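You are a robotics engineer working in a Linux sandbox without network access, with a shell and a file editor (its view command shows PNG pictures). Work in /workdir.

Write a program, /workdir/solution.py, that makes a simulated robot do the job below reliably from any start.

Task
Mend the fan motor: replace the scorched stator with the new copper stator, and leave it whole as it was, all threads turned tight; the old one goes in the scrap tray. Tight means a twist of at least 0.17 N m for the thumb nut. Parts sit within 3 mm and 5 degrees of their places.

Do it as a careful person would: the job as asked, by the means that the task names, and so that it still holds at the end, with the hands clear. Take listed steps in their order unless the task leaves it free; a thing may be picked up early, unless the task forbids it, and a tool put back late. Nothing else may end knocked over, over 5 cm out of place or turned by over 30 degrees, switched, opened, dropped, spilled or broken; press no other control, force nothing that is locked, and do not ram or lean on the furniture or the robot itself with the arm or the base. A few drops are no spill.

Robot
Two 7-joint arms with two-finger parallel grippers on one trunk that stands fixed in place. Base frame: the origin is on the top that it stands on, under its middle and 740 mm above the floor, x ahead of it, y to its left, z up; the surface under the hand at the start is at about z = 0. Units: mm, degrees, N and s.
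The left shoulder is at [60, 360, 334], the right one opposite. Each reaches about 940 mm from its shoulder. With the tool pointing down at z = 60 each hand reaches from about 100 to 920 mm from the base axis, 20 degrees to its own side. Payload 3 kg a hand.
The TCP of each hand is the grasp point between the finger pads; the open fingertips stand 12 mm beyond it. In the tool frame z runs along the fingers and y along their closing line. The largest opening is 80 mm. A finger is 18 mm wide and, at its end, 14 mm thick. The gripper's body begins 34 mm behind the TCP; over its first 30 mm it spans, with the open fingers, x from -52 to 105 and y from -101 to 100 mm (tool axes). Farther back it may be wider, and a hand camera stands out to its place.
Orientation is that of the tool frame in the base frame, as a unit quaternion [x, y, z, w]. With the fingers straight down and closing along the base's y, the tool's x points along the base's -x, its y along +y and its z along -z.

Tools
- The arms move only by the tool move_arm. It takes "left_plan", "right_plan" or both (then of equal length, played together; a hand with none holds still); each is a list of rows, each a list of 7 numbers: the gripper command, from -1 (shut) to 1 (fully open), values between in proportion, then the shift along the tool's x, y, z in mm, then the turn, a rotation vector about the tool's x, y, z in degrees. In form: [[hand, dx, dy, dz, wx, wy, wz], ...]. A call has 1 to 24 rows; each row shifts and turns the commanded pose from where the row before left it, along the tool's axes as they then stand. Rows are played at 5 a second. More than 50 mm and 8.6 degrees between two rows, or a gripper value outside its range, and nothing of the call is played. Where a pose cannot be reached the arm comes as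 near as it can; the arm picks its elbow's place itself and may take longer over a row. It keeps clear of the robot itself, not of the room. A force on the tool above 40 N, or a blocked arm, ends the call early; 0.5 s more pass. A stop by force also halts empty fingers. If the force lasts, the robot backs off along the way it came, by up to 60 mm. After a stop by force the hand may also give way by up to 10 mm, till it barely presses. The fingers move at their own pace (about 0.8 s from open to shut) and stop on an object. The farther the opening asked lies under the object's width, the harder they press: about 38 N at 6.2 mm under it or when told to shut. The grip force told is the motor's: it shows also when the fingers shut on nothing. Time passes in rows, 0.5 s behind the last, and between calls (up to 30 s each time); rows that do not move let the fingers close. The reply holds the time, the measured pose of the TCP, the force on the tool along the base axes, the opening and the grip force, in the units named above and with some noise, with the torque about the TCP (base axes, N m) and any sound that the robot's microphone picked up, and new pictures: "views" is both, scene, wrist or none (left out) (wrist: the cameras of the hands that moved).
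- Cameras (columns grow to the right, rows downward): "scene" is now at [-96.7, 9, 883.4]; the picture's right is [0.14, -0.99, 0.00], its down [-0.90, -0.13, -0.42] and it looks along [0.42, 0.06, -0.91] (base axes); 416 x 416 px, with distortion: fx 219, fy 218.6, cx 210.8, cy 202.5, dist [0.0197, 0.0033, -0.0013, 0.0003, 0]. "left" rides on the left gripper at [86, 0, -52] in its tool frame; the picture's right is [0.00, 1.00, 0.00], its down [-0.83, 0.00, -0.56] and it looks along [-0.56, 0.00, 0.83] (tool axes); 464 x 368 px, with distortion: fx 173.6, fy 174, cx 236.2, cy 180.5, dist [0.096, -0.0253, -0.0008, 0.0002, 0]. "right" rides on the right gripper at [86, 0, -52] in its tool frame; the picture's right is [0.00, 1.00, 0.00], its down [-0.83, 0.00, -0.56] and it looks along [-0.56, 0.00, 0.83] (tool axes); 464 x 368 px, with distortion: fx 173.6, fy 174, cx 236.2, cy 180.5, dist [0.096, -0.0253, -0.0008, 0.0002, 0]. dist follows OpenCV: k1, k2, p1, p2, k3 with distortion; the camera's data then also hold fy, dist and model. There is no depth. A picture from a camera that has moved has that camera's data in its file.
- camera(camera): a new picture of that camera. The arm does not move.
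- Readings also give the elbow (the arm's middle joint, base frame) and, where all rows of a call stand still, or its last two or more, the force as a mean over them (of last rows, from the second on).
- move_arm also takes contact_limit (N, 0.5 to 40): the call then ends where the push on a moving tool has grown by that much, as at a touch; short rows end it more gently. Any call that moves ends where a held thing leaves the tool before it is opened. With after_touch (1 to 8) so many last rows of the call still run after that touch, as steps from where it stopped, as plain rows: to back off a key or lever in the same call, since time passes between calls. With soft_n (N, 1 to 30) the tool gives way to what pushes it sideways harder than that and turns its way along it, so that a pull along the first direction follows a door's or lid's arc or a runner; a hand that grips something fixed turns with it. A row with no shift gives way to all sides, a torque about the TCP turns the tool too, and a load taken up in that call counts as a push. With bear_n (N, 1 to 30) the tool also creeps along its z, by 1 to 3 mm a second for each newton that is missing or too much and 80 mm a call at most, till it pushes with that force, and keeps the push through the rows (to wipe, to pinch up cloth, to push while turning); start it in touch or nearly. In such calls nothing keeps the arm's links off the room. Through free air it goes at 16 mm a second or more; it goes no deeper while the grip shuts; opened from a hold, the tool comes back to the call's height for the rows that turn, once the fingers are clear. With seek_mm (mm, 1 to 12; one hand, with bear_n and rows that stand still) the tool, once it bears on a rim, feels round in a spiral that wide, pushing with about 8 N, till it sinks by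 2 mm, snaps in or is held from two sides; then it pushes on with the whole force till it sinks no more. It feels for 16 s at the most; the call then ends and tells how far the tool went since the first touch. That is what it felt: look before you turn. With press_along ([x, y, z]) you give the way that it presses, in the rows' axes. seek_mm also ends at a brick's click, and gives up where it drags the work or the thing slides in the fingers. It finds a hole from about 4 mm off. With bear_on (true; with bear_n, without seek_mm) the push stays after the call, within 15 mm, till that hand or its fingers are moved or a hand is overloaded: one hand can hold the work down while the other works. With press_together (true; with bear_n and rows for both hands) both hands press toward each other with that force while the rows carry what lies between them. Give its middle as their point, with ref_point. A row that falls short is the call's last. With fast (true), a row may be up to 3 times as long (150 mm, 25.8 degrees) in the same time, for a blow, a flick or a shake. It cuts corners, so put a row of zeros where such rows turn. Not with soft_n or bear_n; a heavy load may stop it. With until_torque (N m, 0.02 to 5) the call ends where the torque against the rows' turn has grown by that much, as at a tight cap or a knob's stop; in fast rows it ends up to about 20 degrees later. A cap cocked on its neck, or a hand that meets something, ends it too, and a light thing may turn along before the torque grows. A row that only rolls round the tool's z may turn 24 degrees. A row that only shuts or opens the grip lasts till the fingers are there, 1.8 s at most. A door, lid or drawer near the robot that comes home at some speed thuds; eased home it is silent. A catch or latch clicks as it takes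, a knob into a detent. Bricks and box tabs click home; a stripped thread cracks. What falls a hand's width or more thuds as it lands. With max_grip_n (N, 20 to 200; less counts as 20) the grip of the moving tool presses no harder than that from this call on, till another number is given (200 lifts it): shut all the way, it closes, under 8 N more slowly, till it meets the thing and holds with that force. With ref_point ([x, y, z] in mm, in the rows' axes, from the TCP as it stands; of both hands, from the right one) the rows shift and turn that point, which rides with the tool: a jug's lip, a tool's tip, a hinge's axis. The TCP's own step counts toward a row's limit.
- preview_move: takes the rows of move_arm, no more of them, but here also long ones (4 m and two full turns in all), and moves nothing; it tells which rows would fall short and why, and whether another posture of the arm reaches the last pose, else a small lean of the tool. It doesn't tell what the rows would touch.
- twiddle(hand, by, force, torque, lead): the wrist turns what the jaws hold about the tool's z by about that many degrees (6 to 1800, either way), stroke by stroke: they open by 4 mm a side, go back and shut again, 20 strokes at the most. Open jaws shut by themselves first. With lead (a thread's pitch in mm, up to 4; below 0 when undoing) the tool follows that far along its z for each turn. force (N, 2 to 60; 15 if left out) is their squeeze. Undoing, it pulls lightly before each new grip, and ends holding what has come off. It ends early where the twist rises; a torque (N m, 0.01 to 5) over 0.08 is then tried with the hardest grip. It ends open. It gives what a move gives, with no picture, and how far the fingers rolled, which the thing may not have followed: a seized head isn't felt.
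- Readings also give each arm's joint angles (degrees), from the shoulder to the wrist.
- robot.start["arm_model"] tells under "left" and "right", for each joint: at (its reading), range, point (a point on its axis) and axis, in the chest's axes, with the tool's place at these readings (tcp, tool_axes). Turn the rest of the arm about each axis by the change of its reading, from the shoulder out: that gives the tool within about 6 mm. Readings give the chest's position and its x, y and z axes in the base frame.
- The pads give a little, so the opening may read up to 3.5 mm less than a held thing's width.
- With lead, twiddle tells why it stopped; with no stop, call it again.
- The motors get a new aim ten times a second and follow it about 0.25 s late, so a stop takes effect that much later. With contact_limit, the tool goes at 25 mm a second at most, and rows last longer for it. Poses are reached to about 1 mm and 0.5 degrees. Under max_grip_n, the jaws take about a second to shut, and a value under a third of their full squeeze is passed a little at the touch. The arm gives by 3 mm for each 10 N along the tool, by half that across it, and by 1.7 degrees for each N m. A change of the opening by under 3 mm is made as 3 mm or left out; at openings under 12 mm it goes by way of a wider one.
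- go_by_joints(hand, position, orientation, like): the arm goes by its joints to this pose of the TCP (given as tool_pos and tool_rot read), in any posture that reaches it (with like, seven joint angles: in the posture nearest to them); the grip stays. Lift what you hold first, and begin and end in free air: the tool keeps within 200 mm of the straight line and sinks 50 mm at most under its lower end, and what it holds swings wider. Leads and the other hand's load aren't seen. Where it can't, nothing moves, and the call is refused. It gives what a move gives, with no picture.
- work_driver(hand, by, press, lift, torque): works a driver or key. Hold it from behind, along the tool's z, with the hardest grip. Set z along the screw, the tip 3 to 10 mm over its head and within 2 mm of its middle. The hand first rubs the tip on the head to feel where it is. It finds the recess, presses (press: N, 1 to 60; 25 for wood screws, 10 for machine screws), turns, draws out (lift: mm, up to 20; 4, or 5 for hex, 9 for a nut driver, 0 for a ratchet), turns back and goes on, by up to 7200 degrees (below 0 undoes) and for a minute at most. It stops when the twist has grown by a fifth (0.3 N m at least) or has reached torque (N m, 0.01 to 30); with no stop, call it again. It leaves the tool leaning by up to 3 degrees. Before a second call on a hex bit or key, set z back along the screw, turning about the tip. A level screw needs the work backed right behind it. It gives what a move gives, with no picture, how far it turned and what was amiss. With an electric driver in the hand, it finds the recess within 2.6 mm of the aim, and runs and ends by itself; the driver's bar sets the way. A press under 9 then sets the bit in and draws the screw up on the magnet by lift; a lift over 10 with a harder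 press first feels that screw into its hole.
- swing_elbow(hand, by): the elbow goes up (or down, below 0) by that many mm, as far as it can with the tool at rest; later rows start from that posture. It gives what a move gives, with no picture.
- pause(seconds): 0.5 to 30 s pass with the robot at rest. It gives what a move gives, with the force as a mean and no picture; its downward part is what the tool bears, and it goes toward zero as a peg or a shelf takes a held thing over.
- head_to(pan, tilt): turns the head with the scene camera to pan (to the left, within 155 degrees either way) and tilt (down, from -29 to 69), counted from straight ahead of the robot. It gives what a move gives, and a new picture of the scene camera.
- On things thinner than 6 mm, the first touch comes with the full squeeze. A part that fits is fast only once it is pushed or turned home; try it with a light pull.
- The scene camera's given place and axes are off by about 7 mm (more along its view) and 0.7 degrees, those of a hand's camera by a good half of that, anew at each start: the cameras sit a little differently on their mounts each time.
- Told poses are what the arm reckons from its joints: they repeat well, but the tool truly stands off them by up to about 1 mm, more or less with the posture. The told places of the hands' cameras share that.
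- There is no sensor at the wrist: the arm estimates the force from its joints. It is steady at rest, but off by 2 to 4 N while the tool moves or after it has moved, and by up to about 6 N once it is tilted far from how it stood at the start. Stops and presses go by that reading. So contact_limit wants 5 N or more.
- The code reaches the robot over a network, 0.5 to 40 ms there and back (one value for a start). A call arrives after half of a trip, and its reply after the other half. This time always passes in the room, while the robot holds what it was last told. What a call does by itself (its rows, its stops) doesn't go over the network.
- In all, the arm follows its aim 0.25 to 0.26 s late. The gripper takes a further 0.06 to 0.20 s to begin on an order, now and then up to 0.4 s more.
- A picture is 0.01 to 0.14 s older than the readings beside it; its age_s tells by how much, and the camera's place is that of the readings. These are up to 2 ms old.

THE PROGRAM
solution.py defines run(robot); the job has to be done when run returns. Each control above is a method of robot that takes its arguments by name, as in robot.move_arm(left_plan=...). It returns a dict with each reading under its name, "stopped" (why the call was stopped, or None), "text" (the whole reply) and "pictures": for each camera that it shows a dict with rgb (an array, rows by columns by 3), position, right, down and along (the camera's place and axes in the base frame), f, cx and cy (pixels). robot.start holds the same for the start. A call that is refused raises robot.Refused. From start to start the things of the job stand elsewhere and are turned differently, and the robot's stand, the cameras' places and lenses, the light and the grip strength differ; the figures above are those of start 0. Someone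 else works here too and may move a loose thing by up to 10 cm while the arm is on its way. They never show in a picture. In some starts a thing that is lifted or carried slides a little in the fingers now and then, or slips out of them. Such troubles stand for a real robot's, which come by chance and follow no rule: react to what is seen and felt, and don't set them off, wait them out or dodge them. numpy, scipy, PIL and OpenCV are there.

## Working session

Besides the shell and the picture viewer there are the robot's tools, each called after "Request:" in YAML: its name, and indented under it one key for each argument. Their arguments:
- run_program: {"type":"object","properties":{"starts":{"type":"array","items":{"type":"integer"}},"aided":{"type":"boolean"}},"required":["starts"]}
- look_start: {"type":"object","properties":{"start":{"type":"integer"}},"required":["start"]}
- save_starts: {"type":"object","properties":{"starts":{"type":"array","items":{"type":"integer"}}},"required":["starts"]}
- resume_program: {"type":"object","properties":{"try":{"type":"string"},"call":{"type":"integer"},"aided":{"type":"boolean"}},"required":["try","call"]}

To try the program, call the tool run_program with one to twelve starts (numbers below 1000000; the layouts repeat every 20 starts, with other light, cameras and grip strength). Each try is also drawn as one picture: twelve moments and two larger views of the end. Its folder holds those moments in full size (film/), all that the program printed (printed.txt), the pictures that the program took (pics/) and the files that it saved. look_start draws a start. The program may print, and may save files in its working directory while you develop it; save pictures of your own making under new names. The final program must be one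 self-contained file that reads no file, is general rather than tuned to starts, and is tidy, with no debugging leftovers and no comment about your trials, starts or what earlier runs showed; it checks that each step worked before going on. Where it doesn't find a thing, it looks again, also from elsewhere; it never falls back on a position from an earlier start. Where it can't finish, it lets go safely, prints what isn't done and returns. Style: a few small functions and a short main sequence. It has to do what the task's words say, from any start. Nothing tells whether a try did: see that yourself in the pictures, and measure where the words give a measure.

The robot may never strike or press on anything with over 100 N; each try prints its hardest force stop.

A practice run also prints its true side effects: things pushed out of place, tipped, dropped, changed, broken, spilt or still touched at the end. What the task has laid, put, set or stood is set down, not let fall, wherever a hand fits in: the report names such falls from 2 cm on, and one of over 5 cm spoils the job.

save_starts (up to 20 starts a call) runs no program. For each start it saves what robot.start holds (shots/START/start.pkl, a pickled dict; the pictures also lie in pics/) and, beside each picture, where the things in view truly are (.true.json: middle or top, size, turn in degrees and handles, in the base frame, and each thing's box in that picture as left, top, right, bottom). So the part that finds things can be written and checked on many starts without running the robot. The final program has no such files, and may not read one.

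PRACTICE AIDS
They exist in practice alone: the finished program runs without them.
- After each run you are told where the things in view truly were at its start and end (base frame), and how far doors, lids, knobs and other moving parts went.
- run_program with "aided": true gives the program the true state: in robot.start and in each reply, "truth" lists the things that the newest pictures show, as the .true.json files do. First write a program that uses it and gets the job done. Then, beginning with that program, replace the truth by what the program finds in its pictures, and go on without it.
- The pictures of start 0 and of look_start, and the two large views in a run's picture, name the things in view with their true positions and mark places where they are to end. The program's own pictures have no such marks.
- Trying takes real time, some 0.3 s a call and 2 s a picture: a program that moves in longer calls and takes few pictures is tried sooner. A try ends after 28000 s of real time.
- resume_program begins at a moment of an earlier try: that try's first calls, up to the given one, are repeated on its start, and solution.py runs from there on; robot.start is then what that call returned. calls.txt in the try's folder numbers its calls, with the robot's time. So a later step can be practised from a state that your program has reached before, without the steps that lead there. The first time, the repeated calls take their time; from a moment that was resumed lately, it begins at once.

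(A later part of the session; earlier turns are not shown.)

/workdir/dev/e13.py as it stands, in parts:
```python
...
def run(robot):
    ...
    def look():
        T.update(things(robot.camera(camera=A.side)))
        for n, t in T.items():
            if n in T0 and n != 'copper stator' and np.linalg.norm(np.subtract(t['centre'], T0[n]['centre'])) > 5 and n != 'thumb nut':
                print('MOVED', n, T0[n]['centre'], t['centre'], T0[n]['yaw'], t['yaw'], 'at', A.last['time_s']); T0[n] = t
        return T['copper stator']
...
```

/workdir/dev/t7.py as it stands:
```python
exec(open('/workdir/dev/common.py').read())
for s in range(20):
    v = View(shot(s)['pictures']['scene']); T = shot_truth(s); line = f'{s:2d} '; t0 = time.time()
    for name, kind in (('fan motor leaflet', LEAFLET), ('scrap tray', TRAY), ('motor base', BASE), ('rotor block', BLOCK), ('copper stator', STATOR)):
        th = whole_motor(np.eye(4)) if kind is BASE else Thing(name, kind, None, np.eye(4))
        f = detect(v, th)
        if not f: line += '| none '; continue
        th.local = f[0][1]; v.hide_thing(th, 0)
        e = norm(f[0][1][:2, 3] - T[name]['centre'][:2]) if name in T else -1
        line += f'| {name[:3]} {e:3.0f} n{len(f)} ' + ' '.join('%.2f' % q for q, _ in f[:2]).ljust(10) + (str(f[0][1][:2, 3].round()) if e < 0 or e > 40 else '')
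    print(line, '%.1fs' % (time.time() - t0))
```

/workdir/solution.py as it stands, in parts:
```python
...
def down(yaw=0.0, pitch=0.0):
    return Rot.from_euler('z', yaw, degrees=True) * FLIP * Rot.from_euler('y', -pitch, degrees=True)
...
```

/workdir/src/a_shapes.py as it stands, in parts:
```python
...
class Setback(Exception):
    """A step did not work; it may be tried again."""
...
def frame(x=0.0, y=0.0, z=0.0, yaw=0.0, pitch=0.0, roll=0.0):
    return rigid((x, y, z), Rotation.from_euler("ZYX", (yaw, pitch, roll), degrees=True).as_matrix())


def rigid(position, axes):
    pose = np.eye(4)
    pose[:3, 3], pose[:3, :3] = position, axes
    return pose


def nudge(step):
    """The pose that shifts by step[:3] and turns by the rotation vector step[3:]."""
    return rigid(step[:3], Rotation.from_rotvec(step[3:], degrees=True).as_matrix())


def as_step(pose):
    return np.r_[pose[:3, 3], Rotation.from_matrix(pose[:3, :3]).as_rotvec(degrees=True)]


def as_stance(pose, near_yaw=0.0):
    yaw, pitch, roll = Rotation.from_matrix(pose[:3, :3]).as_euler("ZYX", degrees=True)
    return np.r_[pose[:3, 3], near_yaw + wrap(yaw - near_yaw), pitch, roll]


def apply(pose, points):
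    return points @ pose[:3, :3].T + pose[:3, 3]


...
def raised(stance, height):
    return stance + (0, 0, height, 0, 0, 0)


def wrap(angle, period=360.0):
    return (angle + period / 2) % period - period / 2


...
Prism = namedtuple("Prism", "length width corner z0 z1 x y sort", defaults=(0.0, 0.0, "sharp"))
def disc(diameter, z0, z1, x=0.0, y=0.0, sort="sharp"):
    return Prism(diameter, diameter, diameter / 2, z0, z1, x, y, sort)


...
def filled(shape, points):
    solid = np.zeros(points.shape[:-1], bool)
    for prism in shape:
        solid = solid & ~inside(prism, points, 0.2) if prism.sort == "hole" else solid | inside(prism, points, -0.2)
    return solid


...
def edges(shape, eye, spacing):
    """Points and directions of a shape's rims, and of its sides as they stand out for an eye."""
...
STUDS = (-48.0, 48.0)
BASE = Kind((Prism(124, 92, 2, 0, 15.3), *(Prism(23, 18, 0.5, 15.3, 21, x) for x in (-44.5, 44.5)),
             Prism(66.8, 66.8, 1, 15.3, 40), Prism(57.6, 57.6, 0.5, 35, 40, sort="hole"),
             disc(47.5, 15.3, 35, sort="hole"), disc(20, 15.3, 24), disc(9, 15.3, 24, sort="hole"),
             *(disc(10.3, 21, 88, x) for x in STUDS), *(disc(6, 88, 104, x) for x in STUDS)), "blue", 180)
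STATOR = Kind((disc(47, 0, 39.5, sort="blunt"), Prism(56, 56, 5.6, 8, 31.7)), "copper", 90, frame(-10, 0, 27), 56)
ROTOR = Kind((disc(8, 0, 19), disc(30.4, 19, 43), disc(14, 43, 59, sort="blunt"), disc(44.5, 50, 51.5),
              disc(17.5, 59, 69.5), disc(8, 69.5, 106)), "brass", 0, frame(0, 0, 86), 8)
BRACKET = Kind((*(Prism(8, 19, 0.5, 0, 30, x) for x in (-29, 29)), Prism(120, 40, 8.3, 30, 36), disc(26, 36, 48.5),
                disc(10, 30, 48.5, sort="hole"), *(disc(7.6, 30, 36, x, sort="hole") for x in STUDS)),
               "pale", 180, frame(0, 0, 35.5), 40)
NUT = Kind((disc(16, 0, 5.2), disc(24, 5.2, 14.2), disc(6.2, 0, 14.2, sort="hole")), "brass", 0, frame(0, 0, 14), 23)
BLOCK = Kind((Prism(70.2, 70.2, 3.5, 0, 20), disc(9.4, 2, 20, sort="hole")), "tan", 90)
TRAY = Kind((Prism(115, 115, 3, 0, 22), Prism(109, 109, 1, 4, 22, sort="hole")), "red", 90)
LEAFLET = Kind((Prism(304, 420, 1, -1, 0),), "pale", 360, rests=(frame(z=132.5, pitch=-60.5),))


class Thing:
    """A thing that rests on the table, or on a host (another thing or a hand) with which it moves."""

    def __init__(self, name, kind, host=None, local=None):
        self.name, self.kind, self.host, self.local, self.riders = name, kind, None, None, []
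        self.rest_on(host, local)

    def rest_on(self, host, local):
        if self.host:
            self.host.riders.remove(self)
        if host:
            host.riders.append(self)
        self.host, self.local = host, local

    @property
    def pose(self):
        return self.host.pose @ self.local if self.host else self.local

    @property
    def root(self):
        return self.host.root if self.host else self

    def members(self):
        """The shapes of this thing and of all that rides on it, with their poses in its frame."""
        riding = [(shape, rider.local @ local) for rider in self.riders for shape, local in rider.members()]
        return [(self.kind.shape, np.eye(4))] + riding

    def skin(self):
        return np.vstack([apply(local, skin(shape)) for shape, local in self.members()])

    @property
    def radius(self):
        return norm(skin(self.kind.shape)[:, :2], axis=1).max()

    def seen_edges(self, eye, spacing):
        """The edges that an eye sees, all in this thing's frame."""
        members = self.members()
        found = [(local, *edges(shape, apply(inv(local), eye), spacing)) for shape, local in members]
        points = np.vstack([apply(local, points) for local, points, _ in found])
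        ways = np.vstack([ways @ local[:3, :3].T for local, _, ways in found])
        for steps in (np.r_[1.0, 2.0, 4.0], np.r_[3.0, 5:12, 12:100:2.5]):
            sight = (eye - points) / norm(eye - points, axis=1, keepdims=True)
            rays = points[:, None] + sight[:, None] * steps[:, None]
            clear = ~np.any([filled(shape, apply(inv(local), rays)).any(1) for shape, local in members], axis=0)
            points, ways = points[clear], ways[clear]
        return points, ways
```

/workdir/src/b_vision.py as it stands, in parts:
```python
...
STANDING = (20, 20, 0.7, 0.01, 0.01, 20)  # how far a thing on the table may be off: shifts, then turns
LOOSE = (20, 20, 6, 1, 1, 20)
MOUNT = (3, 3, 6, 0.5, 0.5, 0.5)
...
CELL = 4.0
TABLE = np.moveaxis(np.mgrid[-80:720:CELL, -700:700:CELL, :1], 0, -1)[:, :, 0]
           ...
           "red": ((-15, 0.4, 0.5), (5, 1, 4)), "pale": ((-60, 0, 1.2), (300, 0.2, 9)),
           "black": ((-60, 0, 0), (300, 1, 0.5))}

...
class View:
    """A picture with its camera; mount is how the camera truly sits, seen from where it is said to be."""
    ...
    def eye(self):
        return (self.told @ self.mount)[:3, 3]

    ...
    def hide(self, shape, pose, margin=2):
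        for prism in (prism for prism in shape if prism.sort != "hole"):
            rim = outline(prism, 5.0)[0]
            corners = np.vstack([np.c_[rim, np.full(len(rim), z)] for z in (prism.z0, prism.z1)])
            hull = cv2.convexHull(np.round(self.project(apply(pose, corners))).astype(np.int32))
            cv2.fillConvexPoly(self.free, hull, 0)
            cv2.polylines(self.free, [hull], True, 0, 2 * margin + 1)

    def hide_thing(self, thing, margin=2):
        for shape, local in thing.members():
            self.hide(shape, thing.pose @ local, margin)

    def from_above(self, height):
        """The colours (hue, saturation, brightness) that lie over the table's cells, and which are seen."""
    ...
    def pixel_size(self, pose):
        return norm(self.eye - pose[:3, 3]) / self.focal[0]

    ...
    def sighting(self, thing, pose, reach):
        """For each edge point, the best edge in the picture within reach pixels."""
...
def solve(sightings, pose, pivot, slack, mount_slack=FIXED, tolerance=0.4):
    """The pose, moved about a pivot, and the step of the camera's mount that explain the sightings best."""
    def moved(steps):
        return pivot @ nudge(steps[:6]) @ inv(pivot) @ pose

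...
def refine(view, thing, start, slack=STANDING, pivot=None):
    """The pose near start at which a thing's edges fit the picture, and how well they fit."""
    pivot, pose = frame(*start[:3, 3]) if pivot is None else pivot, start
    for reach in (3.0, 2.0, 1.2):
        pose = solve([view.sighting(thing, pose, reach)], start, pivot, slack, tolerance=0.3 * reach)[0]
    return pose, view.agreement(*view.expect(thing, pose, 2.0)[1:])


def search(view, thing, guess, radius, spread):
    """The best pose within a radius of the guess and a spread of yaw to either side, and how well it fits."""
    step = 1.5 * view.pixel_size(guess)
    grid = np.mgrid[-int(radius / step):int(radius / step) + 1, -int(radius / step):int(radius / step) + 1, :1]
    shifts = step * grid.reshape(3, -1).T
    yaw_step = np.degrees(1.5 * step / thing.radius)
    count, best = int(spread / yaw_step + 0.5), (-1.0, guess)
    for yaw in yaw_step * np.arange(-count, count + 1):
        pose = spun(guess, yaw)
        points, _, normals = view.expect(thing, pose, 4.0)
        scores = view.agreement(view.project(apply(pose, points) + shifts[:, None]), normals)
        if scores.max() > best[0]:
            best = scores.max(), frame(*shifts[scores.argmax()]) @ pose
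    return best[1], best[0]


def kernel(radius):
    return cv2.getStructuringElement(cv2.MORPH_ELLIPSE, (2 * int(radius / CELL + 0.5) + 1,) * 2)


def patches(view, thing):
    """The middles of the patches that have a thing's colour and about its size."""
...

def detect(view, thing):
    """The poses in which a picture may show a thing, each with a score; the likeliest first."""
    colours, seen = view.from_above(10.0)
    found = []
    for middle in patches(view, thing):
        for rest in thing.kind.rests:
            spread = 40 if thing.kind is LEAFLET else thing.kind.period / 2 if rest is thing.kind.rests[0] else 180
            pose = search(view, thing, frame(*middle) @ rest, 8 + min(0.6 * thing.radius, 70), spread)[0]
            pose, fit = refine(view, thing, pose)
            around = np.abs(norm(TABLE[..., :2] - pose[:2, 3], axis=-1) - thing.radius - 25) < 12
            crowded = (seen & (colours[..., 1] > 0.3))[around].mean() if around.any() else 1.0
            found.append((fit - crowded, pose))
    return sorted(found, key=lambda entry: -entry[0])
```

```bash
cd /workdir && sed -i 's/LEAFLET = Kind((Prism(304, 420, 1, -1, 0),), "pale"/LEAFLET = Kind((Prism(304, 420, 1, -1, 0),), "cream"/' src/a_shapes.py && sed -i 's/           "black": ((-60, 0, 0), (300, 1, 0.5))}/           "cream": ((25, 0.06, 0.85), (75, 0.25, 9)), "black": ((-60, 0, 0), (300, 1, 0.5))}/' src/b_vision.py && sed -i "s/v.hide_thing(th, 0)/v.hide_thing(th, 1)/; s/if e < 0 or e > 40 else '')/if e > 40 else '') + (str(f[1][1][:2, 3].round()) if len(f) > 1 and f[1][0] > f[0][0] - 0.2 else '')/" dev/t7.py && python3 dev/t7.py | cut -d'|' -f1,2,6
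```

```text
 0 | fan  44 n2 0.85 0.18 [514. 174.]| cop  24 n1 0.47       1.9s
 1 | fan   5 n2 0.71 0.30 | cop  11 n3 0.67 0.47 [ 628. -676.] 2.0s
 2 | fan  20 n2 0.82 0.15 | cop   3 n2 0.58 0.13  2.5s
 3 | fan  24 n2 0.81 0.19 | cop   6 n2 0.43 0.38 [ 288. -548.] 2.4s
 4 | fan  14 n3 0.68 0.18 | cop  15 n3 0.39 0.10  1.7s
 5 | fan  16 n2 0.71 0.09 | cop   3 n2 0.54 0.51 [ 673. -679.] 1.5s
 6 | fan  22 n2 0.86 0.18 | cop   9 n2 0.46 0.09  1.0s
 7 | fan  20 n1 0.81      | cop   8 n1 0.49       2.8s
 8 | fan  14 n2 0.71 0.19 | cop  15 n3 0.66 0.50 [ 689. -673.] 1.2s
 9 | fan  26 n2 0.79 0.29 | cop  18 n2 0.51 0.16  3.1s
10 | fan  18 n2 0.86 0.06 | cop  11 n2 0.50 0.39 [ 660. -682.] 1.4s
11 | fan  26 n2 0.81 0.10 | cop   6 n1 0.42       2.2s
12 | fan  16 n2 0.67 0.19 | cop 1059 n3 0.41 0.37 [ 683. -678.][145. 222.] 1.8s
13 | fan  39 n2 0.62 0.28 | cop  15 n2 0.54 0.25  1.8s
14 | fan  28 n3 0.66 0.38 | cop   9 n2 0.55 0.05  2.1s
15 | fan   3 n1 0.83      | cop  16 n2 0.59 0.25  2.6s
16 | fan   9 n2 0.64 0.23 | cop   7 n2 0.38 0.22 [ 685. -663.] 1.8s
17 | fan  10 n2 0.80 -0.00| cop   6 n3 0.61 0.45 [ 668. -693.] 2.0s
18 | fan   6 n2 0.82 0.17 | cop  12 n3 0.51 0.27  2.0s
19 | fan  23 n2 0.95 0.30 | cop   6 n2 0.68 0.18  3.1s
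```

```bash
cd /workdir && python3 - <<'EOF'
p='/workdir/src/a_shapes.py'; s=open(p).read()
s=s[:s.index('class Thing:')]+'''class Thing:
    """A thing that rests on the table, or on a host (another thing or a hand) with which it moves."""

    def __init__(self, name, kind, host=None, local=np.eye(4)):
        self.name, self.kind, self.host, self.riders = name, kind, None, []
        self.rest_on(host, local)

    def rest_on(self, host, local):
        if self.host:
            self.host.riders.remove(self)
        if host:
            host.riders.append(self)
        self.host, self.local = host, local

    @property
    def pose(self):
        return self.host.pose @ self.local if self.host else self.local

    @property
    def root(self):
        return self.host.root if isinstance(self.host, Thing) else self

    @property
    def radius(self):
        return norm(skin(self.kind.shape)[:, :2], axis=1).max()

    def members(self):
        return [self] + [member for rider in self.riders for member in rider.members()]

    def skin(self):
        return np.vstack([apply(member.pose, skin(member.kind.shape)) for member in self.members()])

    def grounded(self, pose):
        """The pose, raised or lowered till the thing rests on the table."""
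        return frame(z=-apply(pose, skin(self.kind.shape))[:, 2].min()) @ pose

    def seen_edges(self, eye, spacing):
        """The edges of this thing and its riders that an eye sees, all in this thing's frame."""
        places = {member: inv(self.pose) @ member.pose for member in self.root.members()}
        found = [(places[member], *edges(member.kind.shape, apply(inv(places[member]), eye), spacing))
                 for member in self.members()]
        points = np.vstack([apply(place, points) for place, points, _ in found])
        ways = np.vstack([ways @ place[:3, :3].T for place, _, ways in found])
        for steps in (np.r_[1.0, 2.0, 4.0], np.r_[3.0, 5:12, 12:100:2.5]):
            sight = (eye - points) / norm(eye - points, axis=1, keepdims=True)
            rays = points[:, None] + sight[:, None] * steps[:, None]
            hidden = [filled(member.kind.shape, apply(inv(place), rays)).any(1) for member, place in places.items()]
            points, ways = points[~np.any(hidden, axis=0)], ways[~np.any(hidden, axis=0)]
        return points, ways
'''
s=s.replace('''BLOCK = Kind''','''SCORCHED = STATOR._replace(colour="black")
BLOCK = Kind''')
open(p,'w').write(s)
p='/workdir/src/b_vision.py'; s=open(p).read()
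s=s.replace('''        for shape, local in thing.members():
            self.hide(shape, thing.pose @ local, margin)
''','''        for member in thing.members():
            self.hide(member.kind.shape, member.pose, margin)
''')
s=s.replace('''def search(view, thing, guess, radius, spread):
    """The best pose within a radius of the guess and a spread of yaw to either side, and how well it fits."""
    step = 1.5 * view.pixel_size(guess)
    grid = np.mgrid[-int(radius / step):int(radius / step) + 1, -int(radius / step):int(radius / step) + 1, :1]
    shifts = step * grid.reshape(3, -1).T
''','''def search(view, thing, guess, reach, spread):
    """The pose that fits best within reach (along x, y and z) of the guess and a spread of yaw to either side."""
    step = 1.5 * view.pixel_size(guess)
    shifts = step * np.mgrid[tuple(slice(-int(far / step), int(far / step) + 1) for far in reach)].reshape(3, -1).T
''').replace("    return best[1], best[0]\n","    return best[1]\n")
s=s[:s.index('def detect(')]+'''def detect(view, thing, near):
    """The poses on the table in which a picture may show a thing, and how well each fits; the likeliest first."""
    colours, seen = view.from_above(10.0)
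    reach, found = 8 + min(0.6 * thing.radius, 70), []
    for middle in sorted(patches(view, thing), key=lambda middle: norm(middle[:2] - near))[:6]:
        for rest in thing.kind.rests:
            spread = 40 if thing.kind is LEAFLET else thing.kind.period / 2 if rest is thing.kind.rests[0] else 180
            pose, fit = refine(view, thing, search(view, thing, frame(*middle) @ rest, (reach, reach, 0), spread))
            around = np.abs(norm(TABLE[..., :2] - pose[:2, 3], axis=-1) - thing.radius - 25) < 12
            crowded = (seen & (colours[..., 1] > 0.3))[around].mean() if around.any() else 1.0
            found.append((fit - crowded - norm(pose[:2, 3] - near) / 1500, pose, fit))
    return [(pose, fit) for _, pose, fit in sorted(found, key=lambda entry: -entry[0])]
'''
open(p,'w').write(s)
EOF
cat > src/c_hand.py <<'EOF'


# ------------------------------------------------------------------ the hands

TURN_OVER = np.diag([-1.0, 1.0, -1.0, 1.0])  # from a hand's frame to the robot's tool frame, and back
PALM = (Prism(62, 202, 15, 34, 110), Prism(24, 70, 2, 44, 110, 40), Prism(76, 50, 3, 34, 80, -67))
PALM_ROW = 318  # from this row on, a hand's picture shows its own body
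NEAREST, FARTHEST = 295.0, 810.0  # where an upright hand works well, counted from its shoulder
ROLL = 145.0  # how far a wrist may roll to either side
TOUCH = 7.0


def fingers(opening):
    half = round(opening / 2)
    return tuple(prism for side in (-1, 1) for prism in (Prism(18, 15, 1, -12, 6, 0, side * (half + 7.5)),
                                                         Prism(22, 28, 1, 6, 34, 0, side * (half + 19))))


class Hand:
    """One arm: where it is, what it holds, and its plain moves."""

    def __init__(self, robot, side):
        self.robot, self.side, self.sign = robot, side, 1 if side == "left" else -1
        self.shoulder = np.array([60.0, 360.0 * self.sign])
        self.riders, self.mount, self.calibrated = [], np.eye(4), False
        self.read(robot.start)
        self.aim, self.jaws = self.stance, self.opening

    def read(self, reply):
        self.joints, self.opening = reply[self.side + "_joint angles"], reply[self.side + "_opening"]
        self.force = np.array(reply[self.side + "_contact_force"])
        axes = Rotation.from_quat(reply[self.side + "_tool_rot"]).as_matrix()
        self.pose = rigid(reply[self.side + "_tool_pos"], axes) @ TURN_OVER
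        self.stance = as_stance(self.pose, self.bearing(self.pose[:3, 3]) + self.sign * self.joints[6])
        return reply

    def bearing(self, place):
        return np.degrees(np.arctan2(place[1] - self.shoulder[1], place[0] - self.shoulder[0]))

    def easy_yaw(self, place):
        """The yaw at which the wrist is in the middle of its range."""
        return self.bearing(place) - 45 * self.sign

    def ease(self, places):
        """How far places lie inside the hand's working range (below 0: outside)."""
        distance = norm(places[..., :2] - self.shoulder, axis=-1)
        return np.minimum(distance - NEAREST, FARTHEST - distance)

    def skin(self, opening):
        held = [apply(part.local, skin(part.kind.shape)) for part in self.riders]
        return np.vstack([skin(PALM, 6.0), skin(fingers(opening)), *held])

    def play(self, rows, aim, **options):
        """Plays rows that end at aim and tells whether they were stopped on the way."""
        plan = [[self.jaws / 40 - 1, *map(float, row)] for row in rows]
        reply = self.read(self.robot.move_arm(**{self.side + "_plan": plan}, **options))
        # The arm sticks a little about its aim, so the aim is only drawn towards the reading.
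        astray = reply["stopped"] or np.abs(self.stance - aim).max() > 2
        self.aim = self.stance if astray else aim + 0.25 * (self.stance - aim)
        for part in self.riders:
            if self.jaws == 0 and self.opening < part.kind.width - 4.5:
                part.rest_on(None, part.grounded(part.pose))
                raise Setback(f"the {part.name} slipped out of the fingers")
        return reply["stopped"]

    def go(self, *stances, step=45.0, **options):
        """Goes straight from stance to stance; tells whether a touch or twist that was asked for ended it."""
        path = [self.aim]
        for stance in stances:
            change = stance - path[-1]
            only_rolls = norm(change[:3]) < 3 and np.abs(change[4:]).max() < 1
            count = int(max(norm(change[:3]) / step, norm(change[3:]) / (24 if only_rolls else 8))) + 1
            path += list(np.linspace(path[-1], stance, count + 1)[1:])
        poses = [frame(*stance) @ TURN_OVER for stance in path]
        rows = [as_step(inv(before) @ after) for before, after in zip(poses, poses[1:])]
        for first in range(0, len(rows), 24):
            stopped = self.play(rows[first:first + 24], path[min(first + 24, len(rows))], **options)
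            if stopped and ("contact_limit" in options or "until_torque" in options):
                return True
            if stopped:
                raise Setback(f"the {self.side} hand was stopped: {stopped}")
        if np.abs(self.stance - path[-1]).max() > 5 and "bear_n" not in options:
            raise Setback(f"the {self.side} hand fell short of {path[-1].round()}")
        return False

    def feel(self, stance, step=2.0):
        """Goes gently towards a stance; tells whether something is in the way, felt twice over."""
        return all(self.go(stance, step=step, contact_limit=TOUCH) for _ in range(2))

    def grip(self, opening, **options):
        if opening != self.jaws:
            self.jaws = opening
            self.play([np.zeros(6)], self.aim, **options)

    def view(self):
        """A new picture of the hand's camera, with the hand's own parts masked."""
        view = View(self.read(self.robot.camera(camera=self.side))["pictures"][self.side], self.mount)
        view.free[PALM_ROW:] = 0
        view.hide(fingers(self.opening), self.pose, 1)
        return view

    def plain_posture(self, stance):
        """The joint angles for an upright stance with the elbow straight above the forearm."""
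        out, up = norm(stance[:2] - self.shoulder) - 88, stance[2] - 127
        upper, fore, span = 326.6, 392.8, np.clip(np.hypot(out, up), 213, 715)
        lean = np.degrees(np.arctan2(out, up) - np.arccos((upper ** 2 + span ** 2 - fore ** 2) / (2 * upper * span)))
        bend = np.degrees(np.arccos((span ** 2 - upper ** 2 - fore ** 2) / (2 * upper * fore)))
        bearing = self.bearing(stance)
        return np.array([-self.sign * bearing, lean - 14.6, 0, bend + 26.7, 0, 167.9 - lean - bend,
                         self.sign * (stance[3] - bearing)])

    def untwist(self, stance):
        """Goes by the joints to a stance high in free air, and ends in the plain posture."""
        orientation = Rotation.from_matrix((frame(*stance) @ TURN_OVER)[:3, :3]).as_quat()
        self.read(self.robot.go_by_joints(hand=self.side, position=stance[:3].tolist(),
                                          orientation=orientation.tolist(), like=self.plain_posture(stance).tolist()))
        self.aim = self.stance
EOF
cat > src/d_bench.py <<'EOF'


# ------------------------------------------------------------------ the bench: what is where, and the ways round it

MIDDLE = np.array([270.0, 0.0])
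ROBOT = (Prism(120, 60, 5, 0, 110, 20), Prism(64, 60, 5, 0, 900), disc(140, 0, 12),
         disc(170, 0, 900, 60, 360), disc(170, 0, 900, 60, -360))
HEAD_POSES = ((0, 65), (35, 62), (-35, 62))
SEEN = 0.33  # the least agreement of edges at which a thing counts as seen


def cells(points):
    index = np.round((points[..., :2] - TABLE[0, 0, :2]) / CELL).astype(int)
    return tuple(np.moveaxis(np.clip(index, 0, np.subtract(TABLE.shape[:2], 1)), -1, 0))


class Bench:
    def __init__(self, robot):
        self.robot, self.hands = robot, [Hand(robot, "right"), Hand(robot, "left")]
        self.leaflet, self.tray = Thing("leaflet", LEAFLET), Thing("scrap tray", TRAY)
        self.motor, self.block = Thing("motor", BASE), Thing("rotor block", BLOCK)
        self.new = Thing("new stator", STATOR)
        self.old = Thing("scorched stator", SCORCHED, self.motor, frame(z=27))
        self.rotor = Thing("rotor", ROTOR, self.motor, frame(z=18))
        self.bracket = Thing("bracket", BRACKET, self.motor, frame(z=58.3))
        self.nuts = [Thing("thumb nut", NUT, self.motor, frame(x, 0, 94.2)) for x in STUDS]
        self.things = [self.leaflet, self.tray, self.motor, self.block, self.new, self.old, self.rotor,
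                       self.bracket, *self.nuts]
        self.fixed = np.zeros(TABLE.shape[:2], np.float32)
        np.maximum.at(self.fixed, cells(skin(ROBOT)), skin(ROBOT)[:, 2])

    @property
    def hand(self):
        """The hand that does the work at the motor."""
        return self.hands[0]

    def standing(self, but=None):
        return [thing for thing in self.things if not thing.host and thing is not but]

    def heights(self, but=None):
        """How high things reach over each of the table's cells."""
        points = np.vstack([thing.skin() for thing in self.standing(but)])
        heights = self.fixed.copy()
        np.maximum.at(heights, cells(points), points[:, 2])
        return heights

    def view(self, hand, thing):
        """A hand's picture in which all that may stand before a thing is masked."""
        view = hand.view()
        for other in self.standing(thing) + hand.riders:
            if other is not thing and norm(other.pose[:2, 3] - view.eye[:2]) < norm(thing.pose[:2, 3] - view.eye[:2]):
                view.hide_thing(other)
            elif other is not thing and other in hand.riders:
                view.hide_thing(other)
        return view


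def headroom(heights, points, stances):
    """How far a hand's points stay above the heights, at the worst of the stances."""
    placed = np.vstack([apply(frame(*stance), points) for stance in stances])
    return (placed[:, 2] - heights[cells(placed)]).min()


def clearances(bench, hand, stances, opening, but):
    """How much room a hand has to all sides at each of the stances."""
    heights, points, room = bench.heights(but), hand.skin(opening), np.zeros(len(stances))
    for margin in (4, 8, 16, 24, 36):
        widened = cv2.dilate(heights, kernel(margin))
        widened[widened < 1] = -5
        room[[headroom(widened, points, [stance]) > 0 for stance in stances]] = margin
    return room


def choose(bench, hand, poses, opening, but):
    """Of the hand's poses that would do, the index and stance of the one with most room and least turning."""
    stances = [as_stance(pose, hand.easy_yaw(pose[:3, 3])) for pose in poses]
    rolls = np.array([abs(stance[3] - hand.easy_yaw(stance)) for stance in stances])
    turns = np.array([abs(stance[3] - hand.aim[3]) for stance in stances])
    room = clearances(bench, hand, stances, opening, but)
    merit = np.where((room > 0) & (rolls < ROLL), room - 0.02 * turns - 0.1 * np.maximum(rolls - 90, 0), -np.inf)
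    if merit.max() == -np.inf:
        raise Setback(f"the {hand.side} hand has no room at {stances[0][:2].round()}")
    return merit.argmax(), stances[merit.argmax()]


def travel(bench, hand, goal):
    """Rises, crosses as low as the things on the way allow, and comes down to the goal."""
    heights, points = cv2.dilate(bench.heights(), kernel(12)), hand.skin(hand.jaws or hand.opening)
    ends = np.array([hand.aim, goal])
    ends[:, 2] = ends[:, 2].max()
    ways = []
    for bend in (0, 70, 140):
        corners = np.array([ends[0], ends.mean(0) + (bend, 0, 0, 0, 0, 0), ends[1]])
        count = 2 + int(np.abs(ends[1] - ends[0]).max() / 20 + bend / 10)
        way = np.vstack([np.linspace(corners[0], corners[1], count), np.linspace(corners[1], corners[2], count)])
        lift = max(0.0, 10 - headroom(heights, points, way))
        cramped = hand.ease(way).min() < min(hand.ease(ends).min(), 0) - 5
        ways.append((lift + 0.3 * bend + 200 * cramped, raised(corners, lift)))
    corners = min(ways, key=lambda way: way[0])[1]
    if corners[0, 2] > max(ends[0, 2], 450):
        raise Setback(f"the {hand.side} hand has no free way to {goal[:2].round()}")
    hand.go(corners[0], step=20.0)
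    hand.go(*corners[1:], goal, step=35.0)


def park(hand):
    """Draws a hand up and out to its own side, clear of the work and of the head's view."""
    rest = np.array([360.0, 520.0 * hand.sign, 540.0, 0, 0, 0])
    rest[3] = hand.easy_yaw(rest)
    if norm(hand.aim[:3] - rest[:3]) > 20:
        hand.go(np.r_[hand.aim[:2], max(hand.aim[2], 380.0), hand.aim[3:]])
        hand.go(rest)


def free_spot(bench, part, hands):
    """A place on the table, with room all round, that the hands reach."""
    heights = bench.heights(part)
    low, high = (CELL * cv2.distanceTransform(np.uint8(heights < top), cv2.DIST_L2, 5) for top in (1, 45))
    ease = np.min([hand.ease(TABLE) for hand in hands], axis=0)
    merit = (2 * np.minimum(low - part.radius, 55) + np.minimum(high, 135) + np.minimum(5 * ease, ease / 2 + 20).clip(None, 85)
             - 0.15 * norm(TABLE[..., :2] - bench.motor.pose[:2, 3], axis=-1))
    merit[(TABLE[..., 0] < 90) | (TABLE[..., 0] > 500)] = -np.inf
    return frame(*TABLE[np.unravel_index(merit.argmax(), merit.shape)])


# ------------------------------------------------------------------ finding things

def head_view(bench, pan, tilt):
    return View(bench.robot.head_to(pan=pan, tilt=tilt)["pictures"]["scene"])


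def survey(bench):
    """Finds the things on the table with the head's camera, and notes what else stands there."""
    for hand in bench.hands:
        park(hand)
    missing = bench.standing()
    for pan, tilt in HEAD_POSES:
        view = head_view(bench, pan, tilt)
        for thing in bench.standing():
            found = [pose for pose, fit in detect(view, thing, MIDDLE) if fit > SEEN] if thing in missing else []
            if found:
                thing.local = found[0]
                missing.remove(thing)
            if thing not in missing:
                view.hide_thing(thing)
        if not missing:
            colours, seen = view.from_above(20.0)
            clutter = cv2.morphologyEx(np.uint8(seen & (colours[..., 1] > 0.35)), cv2.MORPH_OPEN, kernel(4))
            bench.fixed = np.maximum(bench.fixed, np.float32(40) * clutter)
            bench.hands.sort(key=lambda hand: -min(hand.ease(t.pose[:3, 3]) for t in (bench.motor, bench.block)))
            return
    raise Setback("I do not see the " + " or the ".join(thing.name for thing in missing))


def spot(view, thing, slack=STANDING):
    """Looks for a thing where it was and then round there; tells whether it was seen."""
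    found = []
    for reach, spread in ((6, 2), (40, 16)):
        guess = search(view, thing, thing.grounded(thing.pose), (reach, reach, 0), spread * bool(thing.kind.period))
        found.append(refine(view, thing, guess, slack))
        if found[-1][1] > 0.5 and norm((found[-1][0] - thing.pose)[:2, 3]) < 4:
            break
    pose, fit = max(found, key=lambda entry: entry[1])
    if fit > SEEN:
        thing.local = pose
    return fit > SEEN


def overlooks(bench, hand, thing, wishes):
    """Those stances above a thing (a roll from the easy yaw, and a shift in the hand's frame) that have room."""
    place = np.r_[thing.pose[:2, 3], max(thing.skin()[:, 2].max(), 90.0)]
    stances = [as_stance(frame(*place, hand.easy_yaw(place) + roll) @ frame(*shift), hand.easy_yaw(place))
               for roll, *shift in wishes]
    room = clearances(bench, hand, stances, hand.opening, None)
    return [stance for stance, margin in zip(stances, room) if margin >= 8 and hand.ease(stance) > -30]


def calibrate(bench, hand, thing):
    """Learns how a hand's camera truly sits, from pictures of one thing taken from several sides."""
    wishes = ((-120, 0, 0, 50), (-60, 0, -50, 70), (0, 60, 0, 45), (60, 0, 50, 70), (120, 0, 0, 50))
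    views, sightings = [], []
    for stance in overlooks(bench, hand, thing, wishes):
        travel(bench, hand, stance)
        view = bench.view(hand, thing)
        if spot(view, thing, LOOSE):
            views.append(view)
            sightings.append(view.sighting(thing, thing.pose, 1.2))
            thing.local = thing.grounded(frame(*as_stance(thing.pose)[:4]))
    if len(views) < 3:
        raise Setback(f"the {hand.side} hand's camera does not show the {thing.name} well")
    for _ in range(2):
        start = thing.grounded(thing.pose)
        thing.local, step = solve(sightings, start, frame(*start[:3, 3]), STANDING, MOUNT)
        hand.mount = hand.mount @ nudge(step)
        for view in views:
            view.mount = hand.mount
        sightings = [view.sighting(thing, refine(view, thing, thing.pose, LOOSE)[0], 1.2) for view in views]
    hand.calibrated = True


def hunt(bench, hand, thing):
    """Looks for a thing that is not where it was: from above with the hand, then with the head."""
    near = thing.pose[:2, 3]
    for stance in overlooks(bench, hand, thing, ((0, 40, 0, 110), (-100, 40, 0, 110), (100, 40, 0, 110))):
        travel(bench, hand, stance)
        if pick_out(bench, bench.view(hand, thing), thing, near):
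            return
    park(hand)
    if not any(pick_out(bench, head_view(bench, *pose), thing, near) for pose in HEAD_POSES):
        raise Setback(f"I do not find the {thing.name}")


def pick_out(bench, view, thing, near):
    for other in bench.standing(thing):
        view.hide_thing(other, 0)
    found = [pose for pose, fit in detect(view, thing, near) if fit > SEEN + 0.1]
    if found:
        thing.local = found[0]
    return bool(found)


def look_at(bench, hand, thing):
    """Looks at a thing from where the hand is; tells whether it is still about where it was taken to be."""
    before = thing.pose
    if not spot(bench.view(hand, thing), thing):
        hand.feel(raised(hand.aim, 20), step=5.0)
        hunt(bench, hand, thing)
        return False
    change = as_step(inv(before) @ thing.pose)
    return norm(change[:3]) < 6 and norm(change[3:]) < 5
EOF
cat > src/e_job.py <<'EOF'


# ------------------------------------------------------------------ taking and putting

HELD = (2, 0.5, 5, 0.5, 4, 0.5)  # how far a held part may slide in the fingers
TRIES = 6


def turns(period):
    return [frame(yaw=yaw) for yaw in range(0, 360, period or 15)]


def hover(bench, hand, stance, opening, least):
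    """The stance above the given one at which the hand and its load are clear of all that stands below."""
    heights = cv2.dilate(bench.heights(), kernel(12))
    return raised(stance, max(least, 11 - headroom(heights, hand.skin(opening), [stance])))


def approach(bench, hand, part, grips, opening):
    """Brings the open fingers round a part in one of the grips, following it if it has been moved."""
    for _ in range(TRIES):
        index, stance = choose(bench, hand, [part.pose @ grip for grip in grips], opening, part.root)
        hand.grip(opening)
        travel(bench, hand, hover(bench, hand, stance, opening, 55))
        if not look_at(bench, hand, part.root):
            continue
        stance = as_stance(part.pose @ grips[index], stance[3])
        hand.go(raised(stance, 35))
        blocked = hand.feel(stance, step=4.0)
        if look_at(bench, hand, part.root) and not blocked:
            hand.go(as_stance(part.pose @ grips[index], stance[3]))
            return
        hand.feel(raised(hand.aim, 30), step=5.0)
    raise Setback(f"I cannot get at the {part.name}")


def seen_in_hand(view, hand, part):
    """A held part's pose in the hand's frame as a picture shows it, and how well that fits."""
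    pose, fit = refine(view, part, search(view, part, part.pose, (0, 0, 14), 0), HELD, hand.pose)
    return inv(hand.pose) @ pose, fit


def take_hold(hand, part):
    """Notes that the shut fingers hold a part, and how it looks there."""
    if abs(hand.opening - part.kind.width) > 3.5:
        hand.grip(80.0)
        raise Setback(f"the fingers did not close on the {part.name}")
    x, _, z, yaw, _, _ = as_stance(inv(hand.pose) @ part.pose)
    part.rest_on(hand, frame(x, 0, z, yaw - wrap(yaw, 90) * bool(part.kind.period)))
    hand.seen = seen_in_hand(hand.view(), hand, part)[0]


def check_hold(hand, part):
    """Takes account of it if a part has slid in the fingers."""
    seen, fit = seen_in_hand(hand.view(), hand, part)
    slide = seen @ inv(hand.seen)
    if fit > SEEN and np.abs(as_step(slide)).max() > 1.5:
        part.local, hand.seen = slide @ part.local, seen


def take(bench, hand, part):
    if not hand.calibrated:
        calibrate(bench, hand, part.root)
    period = 180 if part.host is bench.motor and part.kind.period else part.kind.period
    approach(bench, hand, part, [turn @ part.kind.grip for turn in turns(period)], min(part.kind.width + 22.0, 80.0))
    hand.grip(0, max_grip_n=200)
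    take_hold(hand, part)
    lift_out(bench, hand)


def lift_out(bench, hand):
    hand.go(hover(bench, hand, hand.aim, hand.opening, 10), step=8.0)


def line_up(bench, hand, part, host, seats):
    """Holds a part right above one of its seats on a host; returns that seat and the hand's stance there."""
    def stance_at(seat):
        return (host.pose if host else np.eye(4)) @ seat @ inv(part.local)

    for _ in range(TRIES):
        index, stance = choose(bench, hand, [stance_at(seat) for seat in seats], hand.opening + 12, host)
        lookout = as_stance(frame(*stance) @ frame(35 * bool(host)), stance[3])
        if clearances(bench, hand, [raised(lookout, 40)], hand.opening, host)[0] < 8:
            lookout = stance
        lookout[2] = max(hover(bench, hand, place, hand.opening, 15)[2] for place in (lookout, stance))
        travel(bench, hand, lookout)
        if not host or look_at(bench, hand, host):
            check_hold(hand, part)
            stance = as_stance(stance_at(seats[index]), stance[3])
            hand.go(hover(bench, hand, stance, hand.opening, 15))
            return seats[index], stance
    raise Setback(f"I cannot bring the {part.name} to its place")


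def lower(hand, stance, seek):
    """Lowers a held part till it stands, feeling for its hole if it stops short; tells whether it is down."""
    hand.feel(raised(stance, -5))
    if seek and hand.stance[2] > stance[2] + 1.8:
        hand.play([np.zeros(6)] * 4, hand.aim, bear_n=10, seek_mm=4)
        hand.feel(np.r_[hand.aim[:2], stance[2] - 5, hand.aim[3:]])
    return hand.stance[2] < stance[2] + (1.8 if seek else 8)


def put(bench, hand, part, host, seats):
    for _ in range(3):
        seat, stance = line_up(bench, hand, part, host, seats)
        if lower(hand, stance, host in (bench.motor, bench.block)):
            break
        lift_out(bench, hand)
    else:
        raise Setback(f"the {part.name} does not go into its place")
    part.rest_on(host, seat)
    hand.grip(min(part.kind.width + 12.0, 80.0))
    hand.go(hover(bench, hand, hand.aim, hand.opening, 45), step=15.0)
    look_at(bench, hand, part.root)


def set_aside(bench, hand, part, hands):
    place = free_spot(bench, part, hands)
    put(bench, hand, part, None, [place @ turn for turn in turns(0)])


def fetch(bench, hand, part):
    """Gets a part into a hand, by way of the other hand and the table if it lies out of reach."""
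    other = bench.hands[hand is bench.hand]
    if part.host is hand:
        return
    if part.host is other or hand.ease(part.pose[:3, 3]) < min(0, other.ease(part.pose[:3, 3])):
        park(hand)
        if part.host is not other:
            take(bench, other, part)
        set_aside(bench, other, part, bench.hands)
    park(other)
    take(bench, hand, part)


def persist(step, *arguments):
    """Tries a step again after a setback."""
    for tries_left in reversed(range(TRIES)):
        try:
            return step(*arguments)
        except Setback as setback:
            if not tries_left:
                raise
            print(f"Trying again: {setback}.")


def stow(bench, part):
    fetch(bench, bench.hand, part)
    set_aside(bench, bench.hand, part, [bench.hand])


def fit(bench, part, host, height, period):
    fetch(bench, bench.hand, part)
    put(bench, bench.hand, part, host, [frame(z=height) @ turn for turn in turns(period)])


def scrap(bench, part):
    hand = bench.hands[bench.hand.ease(bench.tray.pose[:3, 3]) < 0]
    fetch(bench, hand, part)
    put(bench, hand, part, bench.tray, [frame(z=4) @ turn for turn in turns(0)])


# ------------------------------------------------------------------ the thumb nuts

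PITCH = 1.0
THREAD_TURNS = 6.6  # from the first catch of the thread to the seat
NUT_CLEAR = 34.0
TIGHT = 0.4  # N m; well above both the twist asked for and the noise of the reading


def stroke_range(bench, hand, place):
    """The lowest and highest yaw of the longest free roll of a hand at a place."""
    yaws = hand.easy_yaw(place) + np.arange(-ROLL + 5, ROLL - 4, 5)
    free = clearances(bench, hand, [np.r_[place, yaw, 0, 0] for yaw in yaws], NUT_CLEAR, bench.motor) >= 8
    runs = np.flatnonzero(np.diff(np.r_[0, free, 0])).reshape(-1, 2) - (0, 1)
    if not len(runs) or np.ptp(runs, axis=1).max() < 6:
        raise Setback("there is no room to turn the nut")
    low, high = yaws[runs[np.ptp(runs, axis=1).argmax()]]
    spare = max(0, high - low - 235) / 2
    return low + spare, high - spare


def screwed(stance, yaw):
    """The stance to which a nut's thread leads a hand that turns it to a yaw."""
    return stance + (0, 0, PITCH * (yaw - stance[3]) / 360, yaw - stance[3], 0, 0)


def grip_anew(hand, stance):
    hand.grip(NUT_CLEAR)
    hand.go(stance)
    hand.grip(0, max_grip_n=200)


def on_thread(hand):
    """Pulls lightly at the gripped nut and tells whether it is held."""
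    return hand.go(raised(hand.aim, 5), step=1.5, contact_limit=TOUCH)


def unscrew(bench, nut):
    hand = bench.hand
    if not hand.calibrated:
        calibrate(bench, hand, bench.motor)
    low, high = stroke_range(bench, hand, (nut.pose @ NUT.grip)[:3, 3])
    approach(bench, hand, nut, [frame(yaw=low - as_stance(nut.pose)[3]) @ NUT.grip], NUT_CLEAR + 6)
    begin = hand.aim
    for _ in range(int(2 * THREAD_TURNS * 360 / (high - low))):
        grip_anew(hand, begin)
        hand.go(screwed(begin, high))
        rise = PITCH * (high - low) / 360
        begin, nut.local = raised(begin, rise), frame(z=rise) @ nut.local
        if nut.local[2, 3] > 94.2 + THREAD_TURNS * PITCH and not on_thread(hand):
            nut.rest_on(None, hand.pose @ inv(NUT.grip))
            take_hold(hand, nut)
            return lift_out(bench, hand)
    hand.grip(NUT_CLEAR)
    raise Setback("the thumb nut does not come off")


def screw_on(bench, nut, stud):
    hand = bench.hand
    fetch(bench, hand, nut)
    tip = frame(stud, 0, 94.2 + THREAD_TURNS * PITCH)
    low, high = stroke_range(bench, hand, (bench.motor.pose @ tip @ NUT.grip)[:3, 3])
    seat = tip @ frame(yaw=high + as_stance(nut.local)[3] - as_stance(bench.motor.pose)[3])
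    stance = line_up(bench, hand, nut, bench.motor, [seat])[1]
    if not lower(hand, stance, False):
        lift_out(bench, hand)
        raise Setback("the thumb nut does not sit on its stud")
    hand.go(screwed(hand.aim, low), bear_n=4)
    turned = high - low
    nut.rest_on(bench.motor, tip)
    begin = as_stance(nut.pose @ NUT.grip)
    begin[3] = high
    stops = 0
    for _ in range(int(2 * THREAD_TURNS * 360 / (high - low))):
        grip_anew(hand, raised(begin, -PITCH * min(turned / 360, THREAD_TURNS)))
        stopped = hand.go(screwed(hand.aim, low), until_torque=TIGHT)
        turned += high - hand.stance[3]
        stops = stops + 1 if stopped else 0
        if stops == 2:
            break
    hand.grip(NUT_CLEAR)
    nut.local = frame(stud, 0, 94.2)
    hand.go(raised(hand.aim, 45), step=15.0)
    if stops < 2:
        raise Setback("the thumb nut does not get tight")


# ------------------------------------------------------------------ the job

def run(robot):
    bench = Bench(robot)
    motor, nuts = bench.motor, bench.nuts
    steps = [("find the things", survey),
             *((text, step, nut) for nut in nuts for text, step in (("undo a thumb nut", unscrew), ("put it down", stow))),
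             ("take the bracket off", stow, bench.bracket),
             ("stand the rotor in its block", fit, bench.rotor, bench.block, 2.0, 0),
             ("scrap the scorched stator", scrap, bench.old),
             ("fit the new stator", fit, bench.new, motor, 27.0, 180),
             ("fit the rotor", fit, bench.rotor, motor, 18.0, 0),
             ("fit the bracket", fit, bench.bracket, motor, 58.8, 180),
             *(("tighten a thumb nut", screw_on, nut, stud) for nut, stud in zip(nuts, STUDS))]
    for done, (text, step, *arguments) in enumerate(steps):
        try:
            persist(step, bench, *arguments)
        except Setback as setback:
            print(f"Giving up: {setback}. Not done: {'; '.join(step[0] for step in steps[done:])}.")
            break
    for hand in bench.hands:
        park(hand)
EOF
cat > dev/debug.py <<'EOF'


# ======== development logging ========
import time as _time, traceback as _tb, functools as _ft
_L = open('log.txt', 'w'); _S = dict(t=0, truth={}, n=0, bench=None, cpu=_time.process_time())
def _log(*a):
    print('%6.1f #%d' % (_S['t'], _S['n']), *a, file=_L, flush=True)
_NAMES = {'motor': 'motor base', 'new stator': 'copper stator', 'bracket': 'bearing bracket'}
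_HALF = {'motor': 52, 'new stator': 20, 'scorched stator': 20, 'rotor': 53, 'bracket': 24.3, 'thumb nut': 7, 'rotor block': 10, 'scrap tray': 11, 'leaflet': 0}
def _err(thing, pose=None):
    pose = thing.pose if pose is None else pose
    c = apply(pose, np.array([0, 0, _HALF[thing.name]]))
    ts = [t for t in _S['truth'] if t['name'] == _NAMES.get(thing.name, thing.name) and 'centre' in t]
    if not ts: return '-'
    t = min(ts, key=lambda t: norm(c - t['centre']))
    return 'err %s yaw %.1f tilt %s' % (np.round(c - t['centre'], 1), wrap(as_stance(pose)[3] - t['yaw'], thing.kind.period) if thing.kind.period else 0, t['tilt'])
class _Spy:
    def __init__(s, robot): s._r = robot; s.start = robot.start; s.Refused = robot.Refused
    def __getattr__(s, name):
        def call(**kw):
            _S['n'] += 1
            rep = getattr(s._r, name)(**kw); _S['t'] = rep.get('time_s', _S['t'])
            if rep.get('pictures') and 'truth' in rep: _S['truth'] = rep['truth']
            extra = [l[:150] for l in rep['text'].split('\n') if not l.startswith(('left_', 'right_', 'chest', 'head pan', 'time_s', 'left joints', 'right joints', 'stops so far', 'picture', 'scene', 'left:', 'right:'))]
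            side = 'left' if 'left_plan' in kw or kw.get('hand') == 'left' else 'right'
            if name not in ('camera', 'head_to', 'preview_move'):
                opts = {k: v for k, v in kw.items() if not k.endswith('_plan') and k not in ('position', 'orientation', 'like')}
                st = as_stance(rigid(rep[side + '_tool_pos'], Rotation.from_quat(rep[side + '_tool_rot']).as_matrix()) @ TURN_OVER)
                _log('   .', side[0], name[:4], len(kw.get(side + '_plan', [])), opts or '', st.round(1).tolist(), 'o', rep[side + '_opening'], 'F', rep[side + '_contact_force'], 'Tz', rep[side + '_wrist_torque'][2], 'q', [int(q) for q in rep[side + '_joint angles']], extra or '')
            return rep
        return call
def _wrap(name, after=None, before=None):
    f = globals()[name]
    @_ft.wraps(f)
    def g(*a, **k):
        if before: before(*a, **k)
        r = f(*a, **k)
        if after: after(r, *a, **k)
        return r
    globals()[name] = g
_fits = []
_wrap('refine', lambda r, *a, **k: _fits.append(r[1]))
_wrap('spot', lambda r, view, thing, *a: _log('spot', thing.name, r, np.round(_fits, 2), as_stance(thing.pose)[:4].round(1), _err(thing)), lambda *a: _fits.clear())
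_wrap('pick_out', lambda r, bench, view, thing, near: _log('pick_out', thing.name, r, np.round(_fits, 2), as_stance(thing.pose).round(1), _err(thing)), lambda *a: _fits.clear())
_wrap('seen_in_hand', lambda r, view, hand, part: _log('inhand', part.name, 'fit %.2f' % r[1], 'seen', as_stance(r[0]).round(1), 'kept', as_stance(part.local).round(1), _err(part)))
_wrap('calibrate', lambda r, bench, hand, thing: _log('mount', hand.side, as_step(hand.mount).round(2), _err(thing)))
_wrap('survey', lambda r, bench: _log('survey', bench.hand.side, [(t.name, as_stance(t.pose)[[0, 1, 3]].round().tolist()) for t in bench.standing()]))
_wrap('stroke_range', lambda r, *a: _log('range', r))
_wrap('lower', lambda r, hand, stance, seek: _log('lower', r, (hand.stance - stance).round(1)))
_wrap('persist', before=lambda step, *a: _log('STEP', step.__name__, [getattr(x, 'name', x) for x in a[1:]], 'cpu %.0f' % (_time.process_time() - _S['cpu'])))
_print = print
def print(*a, **k):
    _print(*a, **k)
    if 'file' not in k: _log('PRINT', *a)
_run = run
def run(robot):
    try: _run(_Spy(robot))
    except Exception:
        _log(_tb.format_exc()); raise
    _log('END cpu %.0f' % (_time.process_time() - _S['cpu']))
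EOF
cat > build.sh <<'EOF'
#!/bin/sh
# build.sh [debug]
cd /workdir; cat src/a_*.py src/b_*.py src/c_*.py src/d_*.py src/e_*.py > solution.py
[ "$1" = debug ] && cat dev/debug.py >> solution.py
python3 -m py_compile solution.py && (python3 -m pyflakes solution.py 2>/dev/null; wc -l solution.py)
EOF
chmod +x build.sh; ./build.sh debug
```

```text
1064 solution.py
```

Request:
run_program:
  starts: [0]
  aided: true

```text
start 0: the program crashed; ended at 19 s after 9 calls; force stops 0; side effects: none; picture: runs/018_start0/film.png
truly, at the start (base frame, mm): motor base middle [255.0, 141.0, 52.0], turned -132.0 degrees; copper stator middle [314.0, -30.0, 20.0], turned 19.0 degrees; bearing bracket middle [255.0, 141.0, 82.0], turned -132.0 degrees; thumb nut middle [287.0, 176.0, 101.0], turned -132.0 degrees; thumb nut middle [223.0, 105.0, 101.0], turned -132.0 degrees; scorched stator middle [255.0, 141.0, 47.0], turned -132.0 degrees; scrap top [290.0, -170.0, 4.0], turned -90.0 degrees; fan motor leaflet middle [558.0, 180.0, 133.0], turned -100.0 degrees; rotor block middle [360.0, 270.0, 10.0], turned -90.0 degrees; scrap tray middle [290.0, -170.0, 11.0], turned -90.0 degrees
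truly, at the end (base frame, mm): motor base middle [255.0, 141.0, 52.0], turned -132.0 degrees; copper stator middle [314.0, -30.0, 20.0], turned 19.0 degrees; rotor middle [255.0, 141.0, 71.0], turned -132.0 degrees; bearing bracket middle [255.0, 141.0, 82.0], turned -132.0 degrees; thumb nut middle [287.0, 176.0, 101.0], turned -132.0 degrees; thumb nut middle [223.0, 105.0, 101.0], turned -132.0 degrees; scorched stator middle [255.0, 141.0, 47.0], turned -132.0 degrees; scrap top [290.0, -170.0, 4.0], turned -90.0 degrees; rotor block middle [360.0, 270.0, 10.0], turned -90.0 degrees; fan motor leaflet middle [558.0, 180.0, 133.0], turned -100.0 degrees; scrap tray middle [290.0, -170.0, 11.0], turned -90.0 degrees
Traceback (most recent call last):
  File "solution.py", line 1061, in run
    try: _run(_Spy(robot))
         ~~~~^^^^^^^^^^^^^
  File "solution.py", line 999, in run
    persist(step, bench, *arguments)
    ~~~~~~~^^^^^^^^^^^^^^^^^^^^^^^^^
  File "solution.py", line 1041, in g
    r = f(*a, **k)
  File "solution.py", line 874, in persist
    return step(*arguments)
  File "solution.py", line 936, in unscrew
    calibrate(bench, hand, bench.motor)
    ~~~~~~~~~^^^^^^^^^^^^^^^^^^^^^^^^^^
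  File "solution.py", line 1041, in g
    r = f(*a, **k)
  File "solution.py", line 687, in calibrate
    view = bench.view(hand, thing)
  File "solution.py", line 552, in view
    view = hand.view()
  File "solution.py", line 483, in view
    view = View(self.read(self.robot.camera(camera=self.side))["pictures"][self.side], self.mount)
                ~~~~~~~~~^^^^^^^^^^^^^^^^^^^^^^^^^^^^^^^^^^^^^
  File "solution.py", line 416, in read
    self.joints, self.opening = reply[self.side + "_joint angles"], reply[self.side + "_opening"]
                                ~~~~~^^^^^^^^^^^^^^^^^^^^^^^^^^^^^
KeyError: 'right_joint angles'
```

```bash
cd /workdir && python3 - <<'EOF'
p='/workdir/src/c_hand.py'; s=open(p).read()
s=s.replace('''        view = View(self.read(self.robot.camera(camera=self.side))["pictures"][self.side], self.mount)
''','''        view = View(self.play([np.zeros(6)], self.aim, views="wrist")["pictures"][self.side], self.mount)
''')
s=s.replace('''        """Plays rows that end at aim and tells whether they were stopped on the way."""''','''        """Plays rows that end at aim, and makes sure that what was held is still there."""''')
s=s.replace('''        return reply["stopped"]

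''','''        return reply

''')
s=s.replace('''len(rows))], **options)
''','''len(rows))], **options)["stopped"]
''')
open(p,'w').write(s)
EOF
./build.sh debug
```

```text
1064 solution.py
```

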